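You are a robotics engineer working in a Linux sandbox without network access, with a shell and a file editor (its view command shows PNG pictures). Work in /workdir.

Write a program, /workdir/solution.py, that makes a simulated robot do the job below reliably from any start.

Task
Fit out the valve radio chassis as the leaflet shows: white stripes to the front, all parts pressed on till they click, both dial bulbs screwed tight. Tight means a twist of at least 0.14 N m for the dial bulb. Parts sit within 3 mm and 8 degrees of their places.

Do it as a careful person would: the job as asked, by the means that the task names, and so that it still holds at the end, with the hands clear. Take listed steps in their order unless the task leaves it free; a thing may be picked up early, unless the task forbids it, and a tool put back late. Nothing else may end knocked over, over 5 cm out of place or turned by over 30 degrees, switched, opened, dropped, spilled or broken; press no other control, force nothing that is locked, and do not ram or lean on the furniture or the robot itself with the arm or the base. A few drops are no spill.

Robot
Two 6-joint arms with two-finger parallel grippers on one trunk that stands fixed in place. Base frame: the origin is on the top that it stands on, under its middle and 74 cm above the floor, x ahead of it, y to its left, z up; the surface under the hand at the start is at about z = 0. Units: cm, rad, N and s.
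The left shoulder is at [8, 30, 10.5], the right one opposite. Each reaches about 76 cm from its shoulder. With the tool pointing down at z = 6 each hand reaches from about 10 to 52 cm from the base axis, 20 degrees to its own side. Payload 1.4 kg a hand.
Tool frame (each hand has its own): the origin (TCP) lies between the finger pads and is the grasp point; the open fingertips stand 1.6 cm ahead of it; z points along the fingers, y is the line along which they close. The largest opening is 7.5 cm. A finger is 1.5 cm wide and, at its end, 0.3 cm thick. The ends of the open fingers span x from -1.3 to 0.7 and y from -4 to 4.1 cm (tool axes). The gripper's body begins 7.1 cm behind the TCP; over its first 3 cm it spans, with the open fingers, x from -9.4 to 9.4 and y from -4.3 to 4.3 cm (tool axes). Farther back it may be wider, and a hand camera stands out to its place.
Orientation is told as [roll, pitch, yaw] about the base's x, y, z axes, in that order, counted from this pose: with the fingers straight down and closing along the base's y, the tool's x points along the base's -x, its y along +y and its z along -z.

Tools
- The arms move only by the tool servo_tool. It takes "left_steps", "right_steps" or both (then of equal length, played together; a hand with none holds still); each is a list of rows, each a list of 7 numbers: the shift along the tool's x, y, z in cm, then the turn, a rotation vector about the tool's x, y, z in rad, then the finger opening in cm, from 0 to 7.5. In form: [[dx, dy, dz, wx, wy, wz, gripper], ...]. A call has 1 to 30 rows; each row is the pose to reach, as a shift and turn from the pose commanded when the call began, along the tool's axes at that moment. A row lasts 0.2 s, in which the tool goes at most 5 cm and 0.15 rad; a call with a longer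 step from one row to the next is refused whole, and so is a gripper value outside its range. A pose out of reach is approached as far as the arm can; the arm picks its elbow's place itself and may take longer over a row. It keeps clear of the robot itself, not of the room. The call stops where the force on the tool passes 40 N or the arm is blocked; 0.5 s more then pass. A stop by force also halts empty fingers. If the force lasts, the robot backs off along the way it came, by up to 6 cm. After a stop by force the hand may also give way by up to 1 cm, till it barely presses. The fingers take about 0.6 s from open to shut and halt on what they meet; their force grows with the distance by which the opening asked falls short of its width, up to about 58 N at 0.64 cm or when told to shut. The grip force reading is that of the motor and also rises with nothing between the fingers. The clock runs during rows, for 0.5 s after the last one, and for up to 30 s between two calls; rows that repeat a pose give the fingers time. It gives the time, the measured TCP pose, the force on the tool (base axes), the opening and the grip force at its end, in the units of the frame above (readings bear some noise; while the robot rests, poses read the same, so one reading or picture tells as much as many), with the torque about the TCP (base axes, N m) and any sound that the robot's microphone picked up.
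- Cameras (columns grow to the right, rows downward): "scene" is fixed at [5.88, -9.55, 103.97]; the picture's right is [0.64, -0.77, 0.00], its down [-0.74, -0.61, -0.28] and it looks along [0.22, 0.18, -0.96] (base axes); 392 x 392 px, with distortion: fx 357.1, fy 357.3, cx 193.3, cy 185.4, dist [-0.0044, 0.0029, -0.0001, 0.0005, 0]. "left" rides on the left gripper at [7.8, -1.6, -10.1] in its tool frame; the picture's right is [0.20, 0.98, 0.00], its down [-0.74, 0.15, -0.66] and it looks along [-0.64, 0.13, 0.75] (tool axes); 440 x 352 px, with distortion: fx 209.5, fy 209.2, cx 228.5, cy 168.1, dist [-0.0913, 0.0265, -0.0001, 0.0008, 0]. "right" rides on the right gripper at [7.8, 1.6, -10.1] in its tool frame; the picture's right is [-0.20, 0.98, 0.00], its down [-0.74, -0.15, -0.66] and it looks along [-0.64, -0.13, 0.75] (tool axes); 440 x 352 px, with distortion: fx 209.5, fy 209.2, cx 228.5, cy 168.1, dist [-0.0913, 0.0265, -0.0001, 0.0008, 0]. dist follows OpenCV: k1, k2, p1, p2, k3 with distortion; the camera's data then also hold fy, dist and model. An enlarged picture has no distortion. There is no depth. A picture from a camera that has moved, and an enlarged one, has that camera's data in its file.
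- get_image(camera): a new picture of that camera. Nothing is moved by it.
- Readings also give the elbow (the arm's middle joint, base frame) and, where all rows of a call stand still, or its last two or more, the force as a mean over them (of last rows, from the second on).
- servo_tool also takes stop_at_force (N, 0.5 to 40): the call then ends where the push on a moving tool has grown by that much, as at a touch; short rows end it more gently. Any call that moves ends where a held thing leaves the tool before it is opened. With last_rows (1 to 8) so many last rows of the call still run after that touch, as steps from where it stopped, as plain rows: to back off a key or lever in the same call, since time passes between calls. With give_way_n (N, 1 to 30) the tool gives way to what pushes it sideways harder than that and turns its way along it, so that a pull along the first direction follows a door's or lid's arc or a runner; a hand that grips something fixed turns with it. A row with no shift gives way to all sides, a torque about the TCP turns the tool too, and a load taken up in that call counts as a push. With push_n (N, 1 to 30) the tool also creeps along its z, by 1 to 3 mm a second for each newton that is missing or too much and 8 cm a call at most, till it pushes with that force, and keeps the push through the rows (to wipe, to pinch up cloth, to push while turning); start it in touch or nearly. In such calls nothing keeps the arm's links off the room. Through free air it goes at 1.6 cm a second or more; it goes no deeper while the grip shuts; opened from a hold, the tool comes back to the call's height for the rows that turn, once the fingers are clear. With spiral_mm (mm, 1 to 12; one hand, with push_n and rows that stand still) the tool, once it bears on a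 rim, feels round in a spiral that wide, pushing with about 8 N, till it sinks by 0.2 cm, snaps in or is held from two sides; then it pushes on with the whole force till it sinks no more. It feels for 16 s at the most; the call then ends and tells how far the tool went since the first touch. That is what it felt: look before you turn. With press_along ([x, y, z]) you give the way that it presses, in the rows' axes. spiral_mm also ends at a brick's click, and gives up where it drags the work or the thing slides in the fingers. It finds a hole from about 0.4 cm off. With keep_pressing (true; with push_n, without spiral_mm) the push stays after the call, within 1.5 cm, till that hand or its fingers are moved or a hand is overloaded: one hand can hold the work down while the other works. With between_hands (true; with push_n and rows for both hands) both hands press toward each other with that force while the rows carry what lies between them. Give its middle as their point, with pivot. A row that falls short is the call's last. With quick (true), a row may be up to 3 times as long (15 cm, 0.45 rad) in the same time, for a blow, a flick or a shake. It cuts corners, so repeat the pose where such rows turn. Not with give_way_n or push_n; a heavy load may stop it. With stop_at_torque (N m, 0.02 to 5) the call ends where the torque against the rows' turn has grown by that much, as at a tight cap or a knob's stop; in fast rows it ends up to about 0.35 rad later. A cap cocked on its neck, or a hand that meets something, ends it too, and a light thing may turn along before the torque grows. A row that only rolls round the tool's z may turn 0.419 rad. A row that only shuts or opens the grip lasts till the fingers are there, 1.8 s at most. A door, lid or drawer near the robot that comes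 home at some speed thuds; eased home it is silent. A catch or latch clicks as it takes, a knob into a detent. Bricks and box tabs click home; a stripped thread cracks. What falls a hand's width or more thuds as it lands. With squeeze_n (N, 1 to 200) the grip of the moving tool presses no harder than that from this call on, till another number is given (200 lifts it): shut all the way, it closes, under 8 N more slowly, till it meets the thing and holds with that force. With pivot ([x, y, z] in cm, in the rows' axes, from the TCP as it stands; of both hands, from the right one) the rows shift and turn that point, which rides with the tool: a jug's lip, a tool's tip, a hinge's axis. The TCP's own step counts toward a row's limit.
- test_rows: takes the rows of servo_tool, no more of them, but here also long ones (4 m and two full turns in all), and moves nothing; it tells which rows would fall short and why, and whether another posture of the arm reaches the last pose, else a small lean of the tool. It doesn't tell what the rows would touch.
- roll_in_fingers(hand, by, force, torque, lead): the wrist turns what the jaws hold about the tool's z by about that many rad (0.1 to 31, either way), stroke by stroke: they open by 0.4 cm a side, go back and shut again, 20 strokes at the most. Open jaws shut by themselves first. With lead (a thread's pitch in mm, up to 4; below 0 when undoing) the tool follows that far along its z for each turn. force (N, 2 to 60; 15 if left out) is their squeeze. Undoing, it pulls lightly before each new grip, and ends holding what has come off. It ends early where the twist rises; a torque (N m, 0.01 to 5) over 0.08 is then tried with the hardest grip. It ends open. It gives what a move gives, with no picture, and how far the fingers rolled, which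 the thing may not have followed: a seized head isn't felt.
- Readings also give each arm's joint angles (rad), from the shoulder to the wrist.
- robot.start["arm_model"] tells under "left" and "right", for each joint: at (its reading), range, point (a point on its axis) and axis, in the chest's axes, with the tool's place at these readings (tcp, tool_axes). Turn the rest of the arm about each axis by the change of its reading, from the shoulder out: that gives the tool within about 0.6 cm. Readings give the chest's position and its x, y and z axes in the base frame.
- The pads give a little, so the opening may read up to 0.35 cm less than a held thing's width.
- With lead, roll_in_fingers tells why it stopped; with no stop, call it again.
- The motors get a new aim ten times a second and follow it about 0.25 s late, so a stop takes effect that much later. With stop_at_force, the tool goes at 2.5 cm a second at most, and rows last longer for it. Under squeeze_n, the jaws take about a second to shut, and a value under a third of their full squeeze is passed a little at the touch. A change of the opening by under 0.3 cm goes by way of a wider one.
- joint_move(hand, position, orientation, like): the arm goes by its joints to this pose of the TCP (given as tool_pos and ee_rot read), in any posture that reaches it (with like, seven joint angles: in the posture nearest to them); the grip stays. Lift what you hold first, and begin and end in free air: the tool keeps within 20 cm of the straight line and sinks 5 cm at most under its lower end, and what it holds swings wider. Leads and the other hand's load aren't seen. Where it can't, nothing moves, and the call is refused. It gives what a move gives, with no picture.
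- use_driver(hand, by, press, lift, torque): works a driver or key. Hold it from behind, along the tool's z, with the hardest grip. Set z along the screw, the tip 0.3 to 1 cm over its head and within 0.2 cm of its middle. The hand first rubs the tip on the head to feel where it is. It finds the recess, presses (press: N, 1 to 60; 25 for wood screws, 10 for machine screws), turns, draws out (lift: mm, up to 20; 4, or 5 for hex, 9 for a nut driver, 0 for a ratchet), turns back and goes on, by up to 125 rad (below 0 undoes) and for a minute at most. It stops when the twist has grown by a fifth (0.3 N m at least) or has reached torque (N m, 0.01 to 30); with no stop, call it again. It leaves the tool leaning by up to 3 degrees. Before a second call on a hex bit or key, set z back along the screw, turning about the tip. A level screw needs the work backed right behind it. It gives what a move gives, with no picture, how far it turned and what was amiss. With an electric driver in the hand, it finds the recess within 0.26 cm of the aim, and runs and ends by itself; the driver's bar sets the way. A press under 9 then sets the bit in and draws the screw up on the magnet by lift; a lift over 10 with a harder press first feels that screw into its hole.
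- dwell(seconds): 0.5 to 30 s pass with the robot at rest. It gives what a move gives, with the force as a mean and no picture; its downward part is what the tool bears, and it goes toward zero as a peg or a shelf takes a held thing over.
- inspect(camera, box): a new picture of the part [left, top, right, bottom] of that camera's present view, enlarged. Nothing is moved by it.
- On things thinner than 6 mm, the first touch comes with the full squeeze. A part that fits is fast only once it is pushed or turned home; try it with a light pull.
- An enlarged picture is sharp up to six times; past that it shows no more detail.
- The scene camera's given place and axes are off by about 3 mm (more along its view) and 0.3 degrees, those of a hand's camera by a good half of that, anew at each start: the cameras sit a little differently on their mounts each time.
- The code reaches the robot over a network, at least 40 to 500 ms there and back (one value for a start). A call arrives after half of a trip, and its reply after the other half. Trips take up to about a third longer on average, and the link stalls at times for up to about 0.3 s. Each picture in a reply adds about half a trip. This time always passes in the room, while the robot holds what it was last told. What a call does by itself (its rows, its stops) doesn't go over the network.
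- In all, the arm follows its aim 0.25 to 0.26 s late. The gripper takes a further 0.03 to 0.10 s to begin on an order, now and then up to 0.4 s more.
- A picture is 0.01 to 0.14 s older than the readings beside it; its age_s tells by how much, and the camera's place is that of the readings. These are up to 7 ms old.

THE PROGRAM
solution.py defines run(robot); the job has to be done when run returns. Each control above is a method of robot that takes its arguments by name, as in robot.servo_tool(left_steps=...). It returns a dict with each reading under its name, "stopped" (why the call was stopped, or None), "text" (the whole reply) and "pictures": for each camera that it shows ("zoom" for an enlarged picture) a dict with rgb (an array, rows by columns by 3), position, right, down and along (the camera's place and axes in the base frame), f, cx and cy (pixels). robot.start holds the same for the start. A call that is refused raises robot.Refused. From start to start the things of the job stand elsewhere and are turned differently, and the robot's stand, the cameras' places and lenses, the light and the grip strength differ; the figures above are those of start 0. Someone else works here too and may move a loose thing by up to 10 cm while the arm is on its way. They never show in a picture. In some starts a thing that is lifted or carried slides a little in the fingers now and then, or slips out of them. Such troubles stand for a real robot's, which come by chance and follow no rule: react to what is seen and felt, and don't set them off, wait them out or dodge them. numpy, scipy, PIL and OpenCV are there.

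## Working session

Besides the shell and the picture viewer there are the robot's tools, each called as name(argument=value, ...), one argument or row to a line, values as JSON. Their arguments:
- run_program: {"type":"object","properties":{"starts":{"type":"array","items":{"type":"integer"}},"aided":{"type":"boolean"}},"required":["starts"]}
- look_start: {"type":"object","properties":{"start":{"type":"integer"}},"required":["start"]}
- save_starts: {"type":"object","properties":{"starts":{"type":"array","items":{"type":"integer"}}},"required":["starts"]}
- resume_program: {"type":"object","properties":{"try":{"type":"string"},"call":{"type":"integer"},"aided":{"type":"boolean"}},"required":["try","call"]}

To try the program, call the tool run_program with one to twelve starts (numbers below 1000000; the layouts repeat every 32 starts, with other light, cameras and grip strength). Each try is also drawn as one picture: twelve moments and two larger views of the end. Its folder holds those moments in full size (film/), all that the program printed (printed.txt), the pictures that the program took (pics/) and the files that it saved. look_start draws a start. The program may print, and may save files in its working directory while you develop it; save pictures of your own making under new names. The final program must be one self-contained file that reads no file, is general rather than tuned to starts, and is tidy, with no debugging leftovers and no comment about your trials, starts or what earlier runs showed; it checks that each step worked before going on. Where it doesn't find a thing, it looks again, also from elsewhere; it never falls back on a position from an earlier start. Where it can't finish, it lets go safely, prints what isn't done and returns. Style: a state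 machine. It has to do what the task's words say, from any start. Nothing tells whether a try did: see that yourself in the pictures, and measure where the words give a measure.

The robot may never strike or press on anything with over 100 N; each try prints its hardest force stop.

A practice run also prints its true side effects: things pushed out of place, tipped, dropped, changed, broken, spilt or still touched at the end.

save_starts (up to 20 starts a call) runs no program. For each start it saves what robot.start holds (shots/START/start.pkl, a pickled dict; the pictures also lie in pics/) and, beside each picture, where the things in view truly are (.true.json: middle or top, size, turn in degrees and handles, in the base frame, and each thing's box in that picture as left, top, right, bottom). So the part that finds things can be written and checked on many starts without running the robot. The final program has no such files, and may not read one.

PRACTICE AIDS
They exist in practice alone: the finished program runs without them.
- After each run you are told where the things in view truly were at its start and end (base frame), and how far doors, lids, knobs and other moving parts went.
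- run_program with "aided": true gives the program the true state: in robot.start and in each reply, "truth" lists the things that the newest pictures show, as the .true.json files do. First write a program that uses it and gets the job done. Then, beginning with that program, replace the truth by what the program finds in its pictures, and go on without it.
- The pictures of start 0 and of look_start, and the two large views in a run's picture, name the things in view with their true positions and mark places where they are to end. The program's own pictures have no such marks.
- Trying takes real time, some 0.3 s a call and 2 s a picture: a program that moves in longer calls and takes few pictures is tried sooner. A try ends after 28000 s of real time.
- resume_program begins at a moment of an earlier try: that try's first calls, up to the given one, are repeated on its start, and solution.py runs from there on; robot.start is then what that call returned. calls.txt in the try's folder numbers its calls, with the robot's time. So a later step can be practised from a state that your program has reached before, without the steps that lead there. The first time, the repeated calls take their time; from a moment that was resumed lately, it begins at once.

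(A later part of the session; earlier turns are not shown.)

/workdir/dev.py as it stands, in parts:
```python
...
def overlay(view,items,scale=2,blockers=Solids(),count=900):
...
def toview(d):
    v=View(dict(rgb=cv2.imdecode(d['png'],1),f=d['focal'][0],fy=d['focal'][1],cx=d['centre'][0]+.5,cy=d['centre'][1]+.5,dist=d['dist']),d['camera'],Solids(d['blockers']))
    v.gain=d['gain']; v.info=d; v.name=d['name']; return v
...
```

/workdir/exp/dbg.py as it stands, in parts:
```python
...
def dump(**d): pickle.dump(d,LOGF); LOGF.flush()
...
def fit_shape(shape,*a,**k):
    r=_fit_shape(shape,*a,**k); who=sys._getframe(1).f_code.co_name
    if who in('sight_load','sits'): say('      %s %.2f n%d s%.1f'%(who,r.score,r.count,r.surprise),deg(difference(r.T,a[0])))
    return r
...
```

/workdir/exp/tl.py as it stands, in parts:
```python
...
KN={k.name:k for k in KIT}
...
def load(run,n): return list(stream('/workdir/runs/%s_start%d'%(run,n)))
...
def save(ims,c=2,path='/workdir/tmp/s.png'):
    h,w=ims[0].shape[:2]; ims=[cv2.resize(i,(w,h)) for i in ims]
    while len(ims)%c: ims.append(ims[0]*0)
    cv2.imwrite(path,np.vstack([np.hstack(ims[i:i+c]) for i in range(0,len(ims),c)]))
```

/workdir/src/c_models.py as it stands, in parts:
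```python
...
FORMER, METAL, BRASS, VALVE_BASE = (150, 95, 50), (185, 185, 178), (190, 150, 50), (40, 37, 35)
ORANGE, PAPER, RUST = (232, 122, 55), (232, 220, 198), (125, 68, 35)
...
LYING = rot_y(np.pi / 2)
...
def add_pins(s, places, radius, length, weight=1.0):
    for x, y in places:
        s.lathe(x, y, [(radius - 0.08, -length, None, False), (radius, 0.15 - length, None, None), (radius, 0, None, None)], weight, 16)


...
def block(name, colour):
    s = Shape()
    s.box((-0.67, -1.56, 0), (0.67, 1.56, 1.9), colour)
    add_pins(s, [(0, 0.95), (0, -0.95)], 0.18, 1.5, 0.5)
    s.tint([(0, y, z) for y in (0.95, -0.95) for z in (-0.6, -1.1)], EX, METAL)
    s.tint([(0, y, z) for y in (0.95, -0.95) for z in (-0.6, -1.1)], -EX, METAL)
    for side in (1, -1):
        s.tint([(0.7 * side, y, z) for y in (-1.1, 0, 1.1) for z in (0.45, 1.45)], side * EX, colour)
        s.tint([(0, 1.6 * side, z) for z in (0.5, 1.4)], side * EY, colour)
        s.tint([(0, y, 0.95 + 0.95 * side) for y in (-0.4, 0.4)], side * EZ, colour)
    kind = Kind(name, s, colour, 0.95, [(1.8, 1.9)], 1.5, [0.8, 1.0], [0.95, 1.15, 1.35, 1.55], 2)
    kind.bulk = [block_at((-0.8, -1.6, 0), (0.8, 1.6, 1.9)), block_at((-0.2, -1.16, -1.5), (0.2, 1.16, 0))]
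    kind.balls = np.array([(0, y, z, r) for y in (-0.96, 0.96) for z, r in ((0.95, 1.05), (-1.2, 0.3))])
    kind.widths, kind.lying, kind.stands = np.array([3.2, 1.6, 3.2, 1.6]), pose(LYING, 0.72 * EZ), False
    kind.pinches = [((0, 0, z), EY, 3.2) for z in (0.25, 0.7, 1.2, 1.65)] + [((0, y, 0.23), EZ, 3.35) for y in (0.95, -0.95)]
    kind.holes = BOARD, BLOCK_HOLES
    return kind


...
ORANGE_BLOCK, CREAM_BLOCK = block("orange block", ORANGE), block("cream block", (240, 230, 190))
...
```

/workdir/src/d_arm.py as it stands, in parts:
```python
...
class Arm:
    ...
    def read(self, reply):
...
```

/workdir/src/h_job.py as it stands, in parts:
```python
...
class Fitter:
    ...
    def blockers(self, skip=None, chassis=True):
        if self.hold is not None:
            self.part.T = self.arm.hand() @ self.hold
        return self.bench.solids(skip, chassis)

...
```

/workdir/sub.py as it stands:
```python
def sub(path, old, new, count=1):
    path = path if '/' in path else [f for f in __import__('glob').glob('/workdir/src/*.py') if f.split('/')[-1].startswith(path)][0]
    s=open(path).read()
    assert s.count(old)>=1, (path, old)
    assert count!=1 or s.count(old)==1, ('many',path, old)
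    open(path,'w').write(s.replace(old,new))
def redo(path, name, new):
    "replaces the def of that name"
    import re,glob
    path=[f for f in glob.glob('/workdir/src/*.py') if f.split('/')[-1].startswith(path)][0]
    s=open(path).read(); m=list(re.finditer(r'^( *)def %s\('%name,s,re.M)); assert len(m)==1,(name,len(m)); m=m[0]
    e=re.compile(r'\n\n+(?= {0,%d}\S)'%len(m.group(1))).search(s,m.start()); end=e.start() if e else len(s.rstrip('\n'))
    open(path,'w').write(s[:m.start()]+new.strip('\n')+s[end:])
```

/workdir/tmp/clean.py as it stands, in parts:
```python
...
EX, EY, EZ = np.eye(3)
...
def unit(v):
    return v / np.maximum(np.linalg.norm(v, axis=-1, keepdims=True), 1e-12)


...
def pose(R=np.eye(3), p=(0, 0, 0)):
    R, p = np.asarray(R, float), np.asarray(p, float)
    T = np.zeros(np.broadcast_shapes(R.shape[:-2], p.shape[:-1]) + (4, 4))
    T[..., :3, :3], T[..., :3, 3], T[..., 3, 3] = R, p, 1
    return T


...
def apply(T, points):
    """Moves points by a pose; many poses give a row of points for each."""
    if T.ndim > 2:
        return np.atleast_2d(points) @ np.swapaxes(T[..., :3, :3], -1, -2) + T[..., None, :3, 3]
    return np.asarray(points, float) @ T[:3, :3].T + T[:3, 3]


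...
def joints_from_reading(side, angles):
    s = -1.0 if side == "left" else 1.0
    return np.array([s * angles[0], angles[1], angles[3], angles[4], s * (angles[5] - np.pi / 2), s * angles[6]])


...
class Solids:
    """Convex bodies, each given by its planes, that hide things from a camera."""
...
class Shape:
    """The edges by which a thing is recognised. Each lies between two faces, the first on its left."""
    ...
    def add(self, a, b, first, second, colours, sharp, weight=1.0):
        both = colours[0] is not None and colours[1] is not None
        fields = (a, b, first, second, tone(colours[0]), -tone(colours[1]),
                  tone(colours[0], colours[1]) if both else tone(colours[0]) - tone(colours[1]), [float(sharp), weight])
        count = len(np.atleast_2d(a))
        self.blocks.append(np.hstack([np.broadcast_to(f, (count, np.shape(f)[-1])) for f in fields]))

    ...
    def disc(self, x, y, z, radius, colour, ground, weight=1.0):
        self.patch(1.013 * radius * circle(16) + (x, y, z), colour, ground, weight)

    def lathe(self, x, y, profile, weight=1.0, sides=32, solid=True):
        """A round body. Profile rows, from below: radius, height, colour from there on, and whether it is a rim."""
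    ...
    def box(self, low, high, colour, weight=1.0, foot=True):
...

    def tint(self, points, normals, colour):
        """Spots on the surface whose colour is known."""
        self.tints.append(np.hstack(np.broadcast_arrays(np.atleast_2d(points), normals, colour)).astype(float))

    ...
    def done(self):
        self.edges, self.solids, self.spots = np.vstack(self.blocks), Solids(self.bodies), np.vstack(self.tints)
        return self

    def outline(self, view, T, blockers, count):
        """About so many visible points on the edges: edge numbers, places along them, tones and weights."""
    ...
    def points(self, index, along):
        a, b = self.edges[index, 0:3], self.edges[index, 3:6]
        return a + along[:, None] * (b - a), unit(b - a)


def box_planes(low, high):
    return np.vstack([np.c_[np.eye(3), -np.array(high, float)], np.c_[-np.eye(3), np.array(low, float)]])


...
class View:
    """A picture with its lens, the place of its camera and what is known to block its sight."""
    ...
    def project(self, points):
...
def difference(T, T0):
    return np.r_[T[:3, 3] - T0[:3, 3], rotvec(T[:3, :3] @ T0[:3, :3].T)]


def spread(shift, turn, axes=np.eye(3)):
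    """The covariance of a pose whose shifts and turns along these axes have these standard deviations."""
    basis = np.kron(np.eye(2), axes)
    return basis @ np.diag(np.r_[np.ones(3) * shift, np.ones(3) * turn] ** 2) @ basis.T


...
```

View /workdir/tmp/s.png

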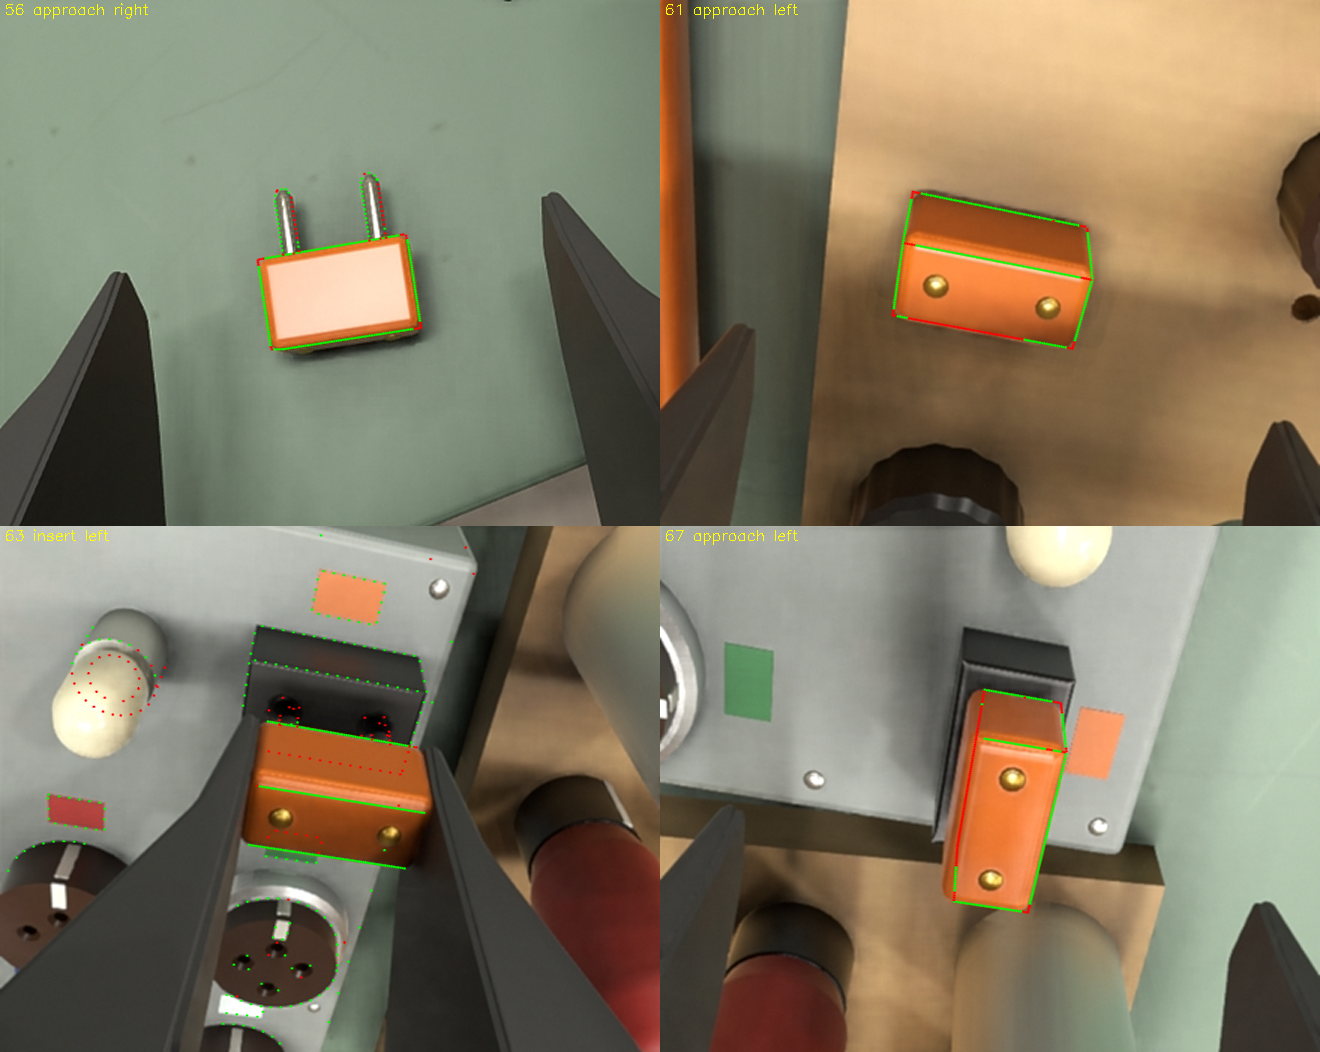

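```bash
cd /workdir && cat > tmp/e3.py <<'EOF'
from sub import *
sub('b','''    def tint(self, points, normals, colour):''','''    def rounded_box(self, low, high, radius, colour):
        """A box whose edges are too round to show but in its outline."""
        ways = np.array([way for way in np.ndindex(2, 2, 2) if any(way)])
        corners = np.array([np.where(side, high, low) + radius * (2 * np.array(side) - 1) * (way - 1)
                            for side in np.ndindex(2, 2, 2) for way in unit(ways)])
        hull = ConvexHull(corners)
        for face, neighbours, plane in zip(hull.simplices, hull.neighbors, hull.equations[:, :3]):
            for k, other in enumerate(hull.equations[neighbours, :3]):
                a, b = corners[np.delete(face, k)]
                if np.cross(plane, other) @ (b - a) > 0.05:
                    self.add(a, b, plane, other, (colour, colour), False)
                elif np.cross(plane, other) @ (b - a) < -0.05:
                    self.add(b, a, plane, other, (colour, colour), False)
        self.bodies.append(box_planes(np.add(low, radius / 2), np.subtract(high, radius / 2)))

    def tint(self, points, normals, colour):''')
EOF
PYTHONPATH=. python tmp/e3.py; python - <<'EOF'
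exec(open('/workdir/exp/tl.py').read())
s=Shape(); s.box((0,0,0),(1,2,3),ORANGE); s.done(); e=s.edges
print([round(np.cross(x[6:9],x[9:12])@(x[3:6]-x[0:3])) for x in e])
s=Shape(); s.rounded_box((0,0,0),(1,2,3),.2,ORANGE); s.done(); print(len(s.edges))
EOF
```

```text
[1, 1, 1, 1, 2, 2, 2, 2, 3, 3, 3, 3]
120
```

```bash
cd /workdir && cat > tmp/e3.py <<'EOF'
from sub import *
redo('b','rounded_box','''
    def rounded_box(self, low, high, radius, colour):
        """A box whose edges are too round to show but in its outline."""
        sides = np.array(list(np.ndindex(2, 2, 2)))
        hull = ConvexHull([np.where(side, high, low) + radius * (2 * side - 1) * (way - 1) for side in sides for way in unit(sides[1:])])
        for face, k in np.argwhere(hull.neighbors > np.arange(len(hull.neighbors))[:, None]):
            faces, (a, b) = hull.equations[[face, hull.neighbors[face, k]], :3], hull.points[np.delete(hull.simplices[face], k)]
            bend = np.cross(*faces) @ (b - a)
            if abs(bend) > 0.02:
                self.add(a, b, *faces[::1 if bend > 0 else -1], (colour, colour), False)
        self.bodies.append(box_planes(np.add(low, radius / 2), np.subtract(high, radius / 2)))
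''')
EOF
PYTHONPATH=. python tmp/e3.py; cat > exp/t75.py <<'EOF'
exec(open('/workdir/exp/tl.py').read())
D=[]
for n in (1,3,5,6,13,16,17):
    k=0
    for d in load('022',n):
        if 'png' in d and d['name'] in('approach','insert','set_down'):
            for nm,T in d['fits']:
                if 'block' in nm: D.append((toview(d),KN[nm].colour,T,d['name'],n,d['n']))
pickle.dump([(v.rgb,v.focal,v.centre,v.camera,v.blockers.bodies,c,T,s,n,k) for v,c,T,s,n,k in D],open('/workdir/tmp/blocks.pk','wb')); print(len(D),sum(d[2][2,2]>.8 for d in D))
EOF
python exp/t75.py; cat > exp/t76.py <<'EOF'
exec(open('/workdir/exp/tl.py').read())
D=[]
for rgb,f,c,cam,bod,col,T,s,n,k in pickle.load(open('/workdir/tmp/blocks.pk','rb')):
    D.append((View(dict(rgb=rgb,f=f[0],fy=f[1],cx=c[0]+.5,cy=c[1]+.5),cam,Solids(bod)),col,T,s,n,k))
D=[d for d in D if d[2][2,2]>.8]+[d for d in D if d[2][2,2]<.8][::4]
def model(p,col):
    s=Shape(); s.rounded_box((-p[0],-p[1],0),(p[0],p[1],p[2]),p[3],col)
    for y in(.95,-.95): s.lathe(0,y,[(p[4]*np.cos(a),p[2]+p[5]*np.sin(a),None,False) for a in(0,.5,1.0)],sides=16,solid=False)
    add_pins(s,[(0,.95),(0,-.95)],p[6],p[7],.5); return s.done()
def ev(p,old=False):
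    M={c:KN[k].shape if old else model(p,c) for k,c in(('orange block',ORANGE),('cream block',(240,230,190)))}
    F=[fit_shape(M[col],T,[v],spread(.3,.04),(8,5,3,2),count=200) for v,col,T,*_ in D]
    return np.mean([f.score for f in F]),np.mean([f.T[2,3] for f,d in zip(F,D) if d[2][2,2]<.8 and d[3]=='approach' and d[2][2,3]<1.5])
p=np.array([.8,1.6,1.9,.2,.2,.1,.18,1.5]); print(len(D),'old',ev(p,True)); b=ev(p); print(b)
for it in range(3):
    for k in range(8):
        for sg in(1,-1):
            while 1:
                q=p.copy(); q[k]+=sg*(.04 if it==0 else .02); e=ev(q)
                if e[0]>b[0]: p,b=q,e
                else: break
    print(p.round(2),b,flush=True)
EOF
python exp/t76.py
```

```text
147 48
73 old (np.float64(0.5043177434011158), np.float64(1.119499045715407))
(np.float64(0.4930589653634186), np.float64(0.994726846323607))
[ 0.8   1.6   1.94  0.2   0.2  -0.02  0.18  1.5 ] (np.float64(0.5046912758759393), np.float64(0.9675405555691998))
[0.8  1.6  1.94 0.22 0.18 0.   0.2  1.52] (np.float64(0.5112940702081942), np.float64(0.9981938399941097))
[0.8  1.6  1.94 0.22 0.18 0.   0.2  1.52] (np.float64(0.5112940702081942), np.float64(0.9981938399941097))
```

```bash
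cd /workdir && cat > tmp/e3.py <<'EOF'
from sub import *
sub('c','''    s.box((-0.67, -1.56, 0), (0.67, 1.56, 1.9), colour)
    add_pins(s, [(0, 0.95), (0, -0.95)], 0.18, 1.5, 0.5)
''','''    s.rounded_box((-0.8, -1.6, 0), (0.8, 1.6, 1.94), 0.21, colour)
    add_pins(s, [(0, 0.95), (0, -0.95)], 0.19, 1.5, 0.5)
    for y in (0.95, -0.95):
        s.disc(0, y, 1.95, 0.19, BRASS, colour)
''')
sub('c','s.tint([(0.7 * side, y, z)','s.tint([(0.8 * side, y, z)')
sub('c','pose(LYING, 0.72 * EZ)','pose(LYING, 0.8 * EZ)')
EOF
PYTHONPATH=. python tmp/e3.py; cat > exp/t77.py <<'EOF'
exec(open('/workdir/exp/tl.py').read())
D=[]
for rgb,f,c,cam,bod,col,T,s,n,k in pickle.load(open('/workdir/tmp/blocks.pk','rb')):
    D.append((View(dict(rgb=rgb,f=f[0],fy=f[1],cx=c[0]+.5,cy=c[1]+.5),cam,Solids(bod)),col,T,s,n,k))
ims=[]; 
for v,col,T,s,n,k in [d for d in D if d[3]=='insert'][::3][:8]+[d for d in D if d[3]!='insert'][::14][:8]:
    sh=(ORANGE_BLOCK if col==ORANGE else CREAM_BLOCK).shape; f=fit_shape(sh,T,[v],spread(.2,.04),(10,8,5,3,2),count=300)
    im=overlay(v,[(sh,f.T)],2,count=200); c=(2*v.project(apply(T,(0,0,.6)))[0]).astype(int); c=np.clip(c,150,np.array(im.shape[1::-1])-150)
    im=np.ascontiguousarray(im[c[1]-150:c[1]+150,c[0]-150:c[0]+150]); cv2.putText(im,'%d/%d %.2f %s'%(n,k,f.score,(difference(f.T,T)[:3]).round(2)),(2,12),0,.45,(0,255,255)); ims.append(im)
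save(ims,4)
EOF
python exp/t77.py
```

```text
(no output)
```

View /workdir/tmp/s.png

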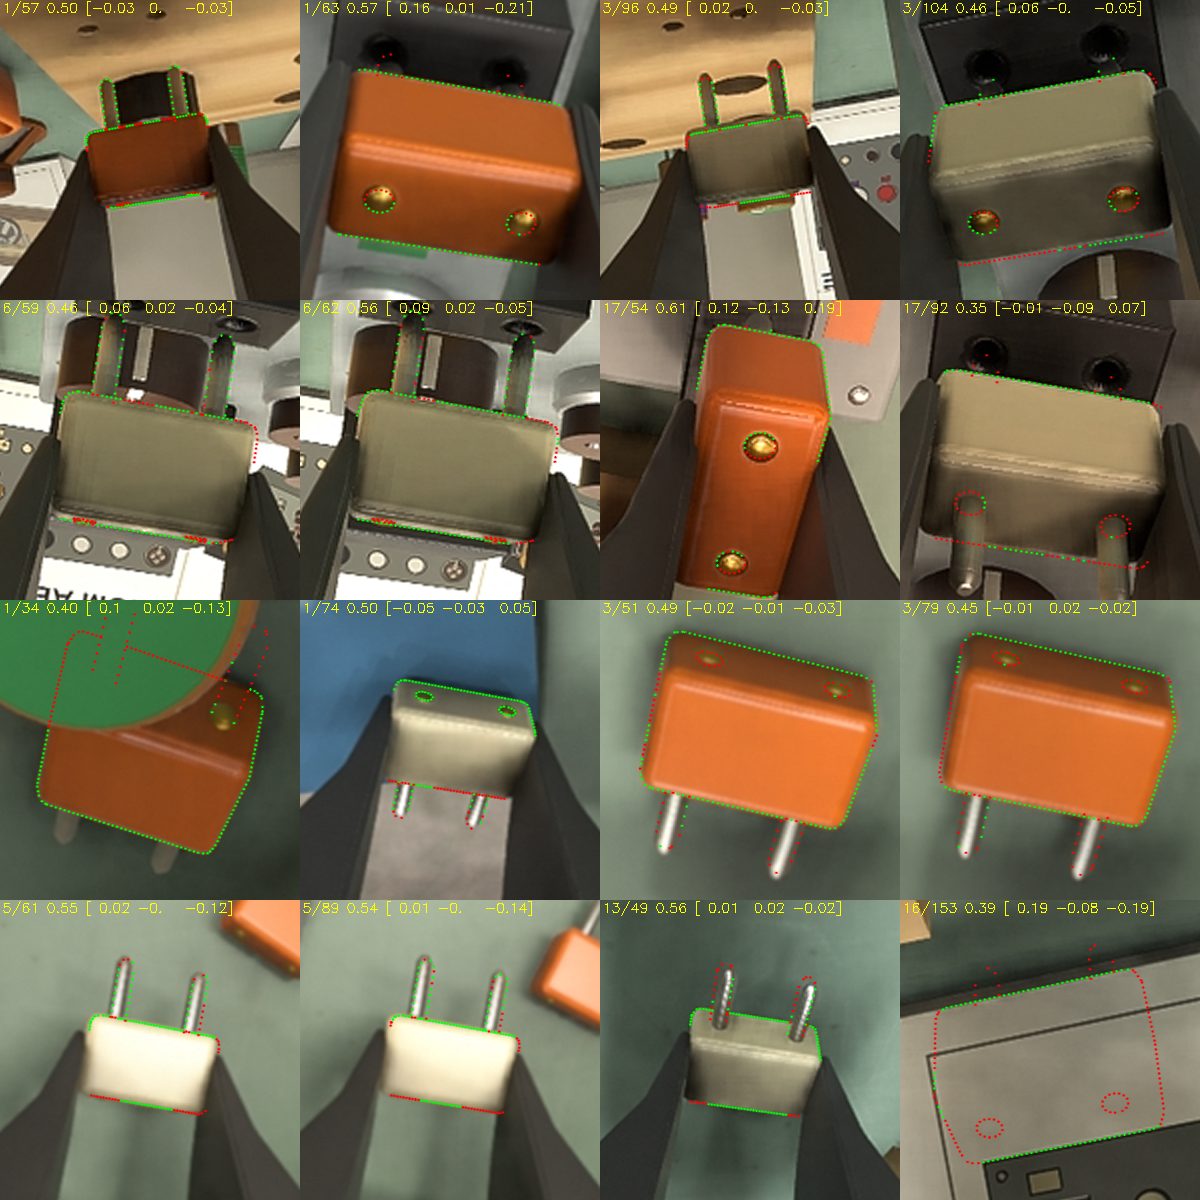

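```bash
cd /workdir && F='^ best\|^ grip (\|sight_thing\|^CHECK\|^RELEASE\|^ lifted\|^ down\|^SET_D\|^GRIP\|^APPR'; ./lg 022 17 880 1250 | grep -v "$F" | cut -c1-150; echo ====; ./lg 022 17 1532 1640 "twist|found" | grep -v "$F"| cut -c1-150
```

```text
CARRY t881 c405 v65
 goal False None [ 0.81 -13.09 0.72] [-0.11 90. ] q [1.56 -0.38 2.43 1.04 -0.56 -1.55]
 load [0.07 0.05 0.07 -0.15 1.19 0.1 ]
 align [0.5] off [-0. -0.01 0.45 0.01 0.32 0.04] F [-1.6 -1.3 -0.9] w 3.07
 lower [-0.3 0.06] off [-0.1 0. 0.38 -0.04 0.31 -0.02] F [1.1 -0.5 11.2] w 3.07
INSPECT t903 c419 v66 cream block
 thing cream block True [ 0.7 -13.04 0.93] [-35.66 89.43]
 plan cream block cost 5.25 stops 1599 301
 no route left [1.1 -0.49 1.5 1.01 -0. -0. ] [-1.31 0.81 1.28 1.26 0.73 -1.25]
 no route left [1.1 -0.49 1.5 1.01 -0. -0. ] [-1.31 0.81 1.29 1.25 0.73 -1.26]
 allowed True 0.5 [1.02 0.15 2.46 0.95 -0.63 0.89]
 thing cream block True [ 0.66 -13.06 0.96] [-118.52 90.69]
 pick right 220 of 736 z [-0.68 -0.02 -0.73]
CARRY t938 c439 v69
 ! 943.5 ['stopped (right hand): the held thing left the tool; the commanded pose is now the measured one']
 goal False board [34.61 0.04 1.99] [0.2 0.04] q [1.03 0.19 1.94 0.44 0.64 0.87]
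INSERT t944 c441 v69
 ## Mishap('the cream block has slipped out')
RECOVER t944 c441 v69
SEARCH t950 c446 v69
 missing []
INSPECT t970 c454 v73 cream block
 thing cream block True [37.45 9.26 0.78] [26.27 89.29]
 plan cream block cost 8.22 stops 89 303
 thing cream block True [37.64 9.01 0.82] [30.85 89.26]
 pick left 300 of 736 z [0.01 0.01 -1. ]
CARRY t1003 c470 v76
 no route left [-0.48 0.6 1.37 1.18 0.02 -0.75] [-2.18 -0.25 2.34 1.05 0.03 0.69]
 no route left [-0.48 0.6 1.37 1.18 0.02 -0.75] [-2.13 -0.22 2.32 1.04 0.03 0.47]
 no route left [-0.48 0.6 1.37 1.18 0.02 -0.75] [-2.21 -0.28 2.36 1.06 0.03 0.91]
 allowed True 0.9 [-1.93 -0.3 2.49 0.95 0.03 1.46]
 goal False None [4.15 11.75 0.72] [165. 90.] q [-1.92 -0.35 2.39 1.09 0.03 1.46]
 load [0. 0. 0. 0. 0. 0.]
 align [0.5] off [0. -0.15 0.58 -0.4 0.16 -0.22] F [0.2 -1. 3.9] w 3.09
 lower [-0.3 0.06] off [-0.07 -0.14 0.53 -0.48 0.11 0.15] F [-0.4 0.4 14.2] w 3.09
INSPECT t1040 c486 v77 cream block
 thing cream block True [2.09 12.06 0.7 ] [-138.51 90.36]
 plan cream block cost 8.45 stops 638 303
 thing cream block True [2.42 11.89 0.82] [-116.33 90.16]
 pick left 316 of 736 z [-0.01 -0.01 -1. ]
CARRY t1071 c504 v82
 goal False None [-0.94 14.53 0.72] [-165. 90.] q [-2.18 -0.25 2.33 1.05 0.03 0.66]
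 load [0. 0. 0. 0. 0. 0.]
 align [0.5] off [-0.02 -0.03 0.5 -0.28 0.17 0.07] F [-1.1 1.3 0.7] w 3.08
 lower [-0.3 0.06] off [-0.01 -0.05 0.41 -0.29 0.15 -0.16] F [-0.8 0.7 11.3] w 3.08
INSPECT t1092 c515 v83 cream block
 thing cream block True [-2.86 13.87 1.46] [-110.86 90.4 ]
 plan cream block cost 8.54 stops 2180 303
 thing cream block True [-2.9 13.91 1.49] [-125.62 90.77]
 pick left 654 of 736 z [-0.01 -0.01 -1. ]
CARRY t1120 c529 v86
 goal False None [4.19 11.99 0.72] [180. 90.] q [-1.45 -0.34 2.4 1.08 0.03 -1.45]
 load [0.06 -0.12 0.1 0.03 0.1 0.11]
 align [0.5] off [-0.05 0.03 0.61 0.17 0.29 0.12] F [-0.2 -0.1 8.3] w 3.10
 lower [-0.3 0.06] off [-0.1 0. 0.57 0.02 0.31 -0.08] F [1.7 0.3 15.3] w 3.10
INSPECT t1142 c543 v87 cream block
 thing cream block True [2.85 12.03 0.62] [-1.14 4.24]
 plan cream block cost 1.08 direct 134 303
 thing cream block True [3.19 12. 0.39] [0.84 5.47]
 pick left 22 of 736 z [-0.09 -0.04 -1. ]
CARRY t1169 c557 v90
 goal True None [18.65 7.12 5.92] [-177.66 0. ] q [-0.91 0.03 1.85 1.25 0.03 -0.95]
INSERT t1179 c560 v90
 load [-0.01 -0. -0.05 0.09 0.87 -0.78]
 align [1.75] off [0.02 0.07 1.57 0.27 0.13 0.07] F [-1.5 0.3 -0.6] w 3.11
 load [-0.01 0. -0.05 0.08 0.85 -0.71]
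 align [1.75] off [0.06 -0. 1.71 0.15 -0.04 -0.08] F [0.3 0.1 -1.7] w 3.11
 lower [0.85 0.04 1.5 ] off [0.01 0.07 0.89 -0.18 -0.38 0.01] F [0.8 -0.4 0.4] w 3.11
PRESS t1193 c573 v92
 pressed False off [0.07 0.39 -0. 0.87 -0.61 -0.01] F [0.09 -1.06 25.87] w 3.11
 FAILED cream block
INSPECT t1210 c584 v93 cream block
 thing cream block True [18.85 7.2 5.94] [-178.64 1.01]
 plan cream block cost 0.55 direct 295 303
 thing cream block True [18.79 7.27 5.99] [-178.58 2.02]
 pick left 25 of 736 z [-0.04 0. -1. ]
CARRY t1229 c594 v96
 goal True None [18.65 7.12 5.92] [-177.66 0. ] q [-1.09 0.11 1.79 1.26 0.05 0.41]
INSERT t1230 c595 v96
 load [-0.09 -0. -0.03 0.09 -0.48 -1.27]
 align [1.75] off [-0.01 0.05 1.73 -0.15 -0.23 -0.26] F [0.1 -1.1 -0.3] w 1.50
 load [-0.1 -0.02 -0.02 -0.02 -0.43 -0.51]
 align [1.75] off [0.01 -0.01 1.7 0.14 -0.09 0.2 ] F [-1.1 1.3 -0.8] w 1.50
 lower [0.85 0.04 1.5 ] off [-0.03 0.04 0.7 0.12 0.11 0.08] F [-0.2 -0.4 1.1] w 1.50
PRESS t1240 c603 v98
 pressed False off [-0.02 -0.17 -0.15 -0.43 -0.03 0.04] F [0.24 -1.22 24.02] w 1.49
====
INSPECT t1532 c793 v126 capacitor
 sight_chassis 0.00 n0 s0.0 view 127
 chassis not seen, view 127
 learn 0.59 n481 s0.2 [-0. 0.01 0.02 0.17 -0.16 0.05]
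 thing capacitor True [55.79 52.3 1.57] [55.71 90.36]
 plan capacitor cost 4.47 stops 442 526
 learn 0.59 n463 s0.9 [0.03 -0.14 0.11 0.27 -0.11 -0.24]
 thing capacitor True [55.81 52.18 1.64] [63.22 90.63]
 pick left 1764 of 2208 z [0.22 0.54 -0.81]
CARRY t1561 c810 v129
 goal True None [32.27 28.89 5.92] [-42.66 0. ] q [0.61 -0.38 2.53 0.7 0.92 -1.94]
INSERT t1566 c811 v129
 chassis not seen, view 130
 sight_load 0.65 n264 s0.8 [0.04 0.12 0.01 0.44 0.08 -0.52]
 load [-0.02 -0.12 -0.05 -0.26 -0.35 0.52]
 learn 0.67 n196 s1.2 [0.04 0.08 -0.04 0.1 -0.03 0.06]
 follow chassis True [25.37 21.41 -0. ]
 chassis not seen, view 132
 sight_load 0.64 n264 s0.8 [0. 0. 0. -0. -0.01 -0.05]
 load [-0.02 -0.12 -0.05 -0.31 -0.35 0.55]
 ## Mishap("the place for the capacitor doesn't show")
RECOVER t1566 c814 v132
CARRY t1570 c816 v132
 goal False rack [43.23 43.99 2. ] [88.99 0. ] q [-0.04 0.52 1.72 0.95 -0.92 1.48]
INSERT t1580 c818 v132
 learn 0.57 n113 s1.0 [0.07 0.1 -0.07 -0.11 -0. -0.07]
 thing rack True [30.56 47.82 -0.01] [-1.08 0.02]
 sight_load 0.62 n265 s0.7 [0.04 0.06 0.02 0.62 -0.4 0.38]
 load [0.03 -0.08 -0.01 -0.25 0.28 0.01]
 align [1.75] off [-0.08 -0.02 1.59 0.15 0.58 -0.13] F [0.9 -0.1 0.3] w 2.88
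 learn 0.61 n117 s0.8 [0.04 0.06 -0.04 -0.06 0.02 -0.23]
 thing rack True [30.59 47.89 -0.01] [-1.31 0.04]
 sight_load 0.65 n263 s0.7 [-0.02 -0.04 -0. -0.37 0.14 -0.02]
 load [0. -0.09 -0.04 -0.19 -0.1 0.13]
 align [1.75] off [-0.17 -0.03 1.63 -0.09 0.47 -0.04] F [1.6 -0.5 -0.6] w 2.88
 lower [0.85 0.04 1.5 ] off [-0.23 0.13 1.48 1.31 0.87 -0.46] F [-0.1 -2.1 5. ] w 2.88
 stir [0.85 0.18] off [-0.27 -0.25 0.3 -0.95 0.81 0.07] F [-0.5 0. 0.5] w 2.88
 lower [-0.3 0.06] off [-0.19 0.1 0.24 0.48 0.45 0.05] F [-1.1 -1.3 3.6] w 2.88
INSPECT t1611 c837 v134 capacitor
 chassis not seen, view 135
 chassis not seen, view 137
SEARCH t1624 c844 v138
 learn 0.74 n374 s1.0 [-0.03 0.06 -0.05 0.1 0.05 0.04]
 sight_chassis 0.00 n0 s0.0 view 140
 chassis not seen, view 140
 learn 0.69 n161 s0.6 [-0.04 0.01 0. 0.02 0.02 -0.06]
 learn 0.68 n330 s1.2 [-0.01 0.06 0.03 0.05 0.01 0.09]
 sight_chassis 0.00 n0 s0.0 view 143
 chassis not seen, view 143
 chassis not seen, view 144
 learn 0.68 n404 s1.0 [0.06 -0.03 0.01 -0.01 -0.02 0.13]
 learn 0.56 n236 s0.7 [-0.06 0.01 -0.04 0.05 0.03 -0.05]
 learn 0.81 n140 s0.4 [-0.02 -0.02 0.03 -0.01 0.04 0.01]
 learn 0.74 n372 s1.4 [-0. -0. -0. 0.03 -0.01 -0.19]
 learn 0.72 n377 s0.4 [0. 0.02 -0.03 0.04 0.02 0.03]
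 learn 0.61 n369 s1.7 [-0.15 0.1 -0.04 -0.04 0.13 0.17]
 missing ['capacitor']
```

```bash
cd /workdir && cat > exp/t78.py <<'EOF'
exec(open('/workdir/exp/tl.py').read())
L=load(sys.argv[1],int(sys.argv[2])); s=sys.argv[3]
for d in L:
    if d['name']=='call' and int(sys.argv[4])<=d['call']<=int(sys.argv[5]):
        r=d['r']; print(d['call'],d['what'],d['state'],len(d['kw'].get(s+'_steps',[])),'t',r['clock'],joints_from_reading(s,r[s+'_joint angles']).round(3),r[s+'_tool_pos'],r[s+'_force'],r[s+'_gripper_width'],r[s+'_gripper_force'],(r['stopped'] or '')[:60])
EOF
python exp/t78.py 022 17 right 436 443; python - <<'EOF'
exec(open('/workdir/exp/tl.py').read())
for n in (1,3,5,6,13,15,16,17):
    C=[d for d in load('022',n) if d['name']=='call']; o=[]
    for a,b in zip(C,C[1:]):
        if b['what']=='joint_move':
            s=b['kw']['hand']; o.append((b['r']['clock']-a['r']['clock'],np.abs(joints_from_reading(s,a['r'][s+'_joint angles'])-joints_from_reading(s,b['r'][s+'_joint angles'])).max()))
    print(n,len(o),np.array(o).max(0).round(3),np.median(o,0).round(3))
EOF
grep -n "left the tool" runs/02[12]_start*/out.txt | cut -c1-150
```

```text
436 servo_tool grip 1 t 933.4 [ 1.014  0.169  2.442  0.991 -0.646  0.873] [2.19, -12.1, 2.98] [1.8, -3.4, 16.0] 4.02 0.0 
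437 servo_tool grip 1 t 934.2 [ 1.012  0.171  2.442  0.988 -0.648  0.869] [2.22, -12.05, 2.96] [2.8, -4.3, 18.5] 4.02 0.1 
438 servo_tool grip 3 t 935.7 [ 1.014  0.173  2.44   0.983 -0.655  0.871] [2.24, -11.85, 2.98] [2.4, -2.0, 16.6] 3.09 56.8 
439 servo_tool grip 8 t 937.9 [ 1.014  0.126  2.414  1.042 -0.649  0.873] [2.39, -11.67, 4.27] [1.0, 0.2, -1.8] 3.09 57.4 
440 servo_tool carry 19 t 942.7 [1.031 0.197 1.944 0.44  0.639 0.874] [33.1, 1.26, 7.44] [0.3, -0.4, 1.9] 0.0 39.4 
441 joint_move carry 0 t 943.5 [1.03  0.195 1.944 0.438 0.637 0.873] [33.14, 1.26, 7.52] [0.6, -0.6, -0.1] 0.0 39.2 stopped (right hand): the held thing left the tool; the comm
442 servo_tool recover 2 t 944.5 [1.03  0.195 1.944 0.438 0.639 0.873] [33.14, 1.26, 7.52] [0.2, -0.4, 0.1] 0.0 39.2 
443 servo_tool recover 1 t 945.4 [1.03  0.195 1.944 0.438 0.637 0.873] [33.17, 1.24, 7.52] [-0.4, -0.5, -0.1] 0.0 39.6 
1 24 [0.8   0.038] [0.8   0.002]
3 18 [0.9   0.032] [0.8   0.002]
5 39 [1.1   0.057] [0.9   0.002]
6 12 [1.1   0.055] [0.9   0.002]
13 7 [0.9   0.009] [0.8   0.002]
15 6 [1.1   0.002] [1.    0.002]
16 18 [1.2   0.023] [1.    0.002]
17 11 [0.9   0.003] [0.9   0.002]
runs/021_start5/out.txt:246:      ! 474.8 ['stopped in row 1 (right hand): the held thing left the tool; the commanded pose is now the measured one']
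runs/021_start5/out.txt:247:   ## Mishap('stopped in row 1 (right hand): the held thing left the tool; the commanded pose is now the measured one')
runs/022_start13/out.txt:180:      ! 509.9 ['stopped in row 25 (right hand): the held thing left the tool; the commanded pose is now the measured one'
runs/022_start13/out.txt:181:   ## Mishap('stopped in row 25 (right hand): the held thing left the tool; the commanded pose is now the measured one')
runs/022_start13/out.txt:192:      ! 536.3 ['stopped in row 14 (right hand): the held thing left the tool; the commanded pose is now the measured one'
runs/022_start13/out.txt:193:   ## Mishap('stopped in row 14 (right hand): the held thing left the tool; the commanded pose is now the measured one')
runs/022_start16/out.txt:198:      ! 636.8 ['stopped in row 13 (right hand): the held thing left the tool; the commanded pose is now the measured one'
runs/022_start16/out.txt:199:   ## Mishap('stopped in row 13 (right hand): the held thing left the tool; the commanded pose is now the measured one')
runs/022_start16/out.txt:210:      ! 668.4 ['stopped in row 18 (right hand): the held thing left the tool; the commanded pose is now the measured one'
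runs/022_start16/out.txt:211:   ## Mishap('stopped in row 18 (right hand): the held thing left the tool; the commanded pose is now the measured one')
runs/022_start17/out.txt:422:      ! 943.5 ['stopped (right hand): the held thing left the tool; the commanded pose is now the measured one']
```

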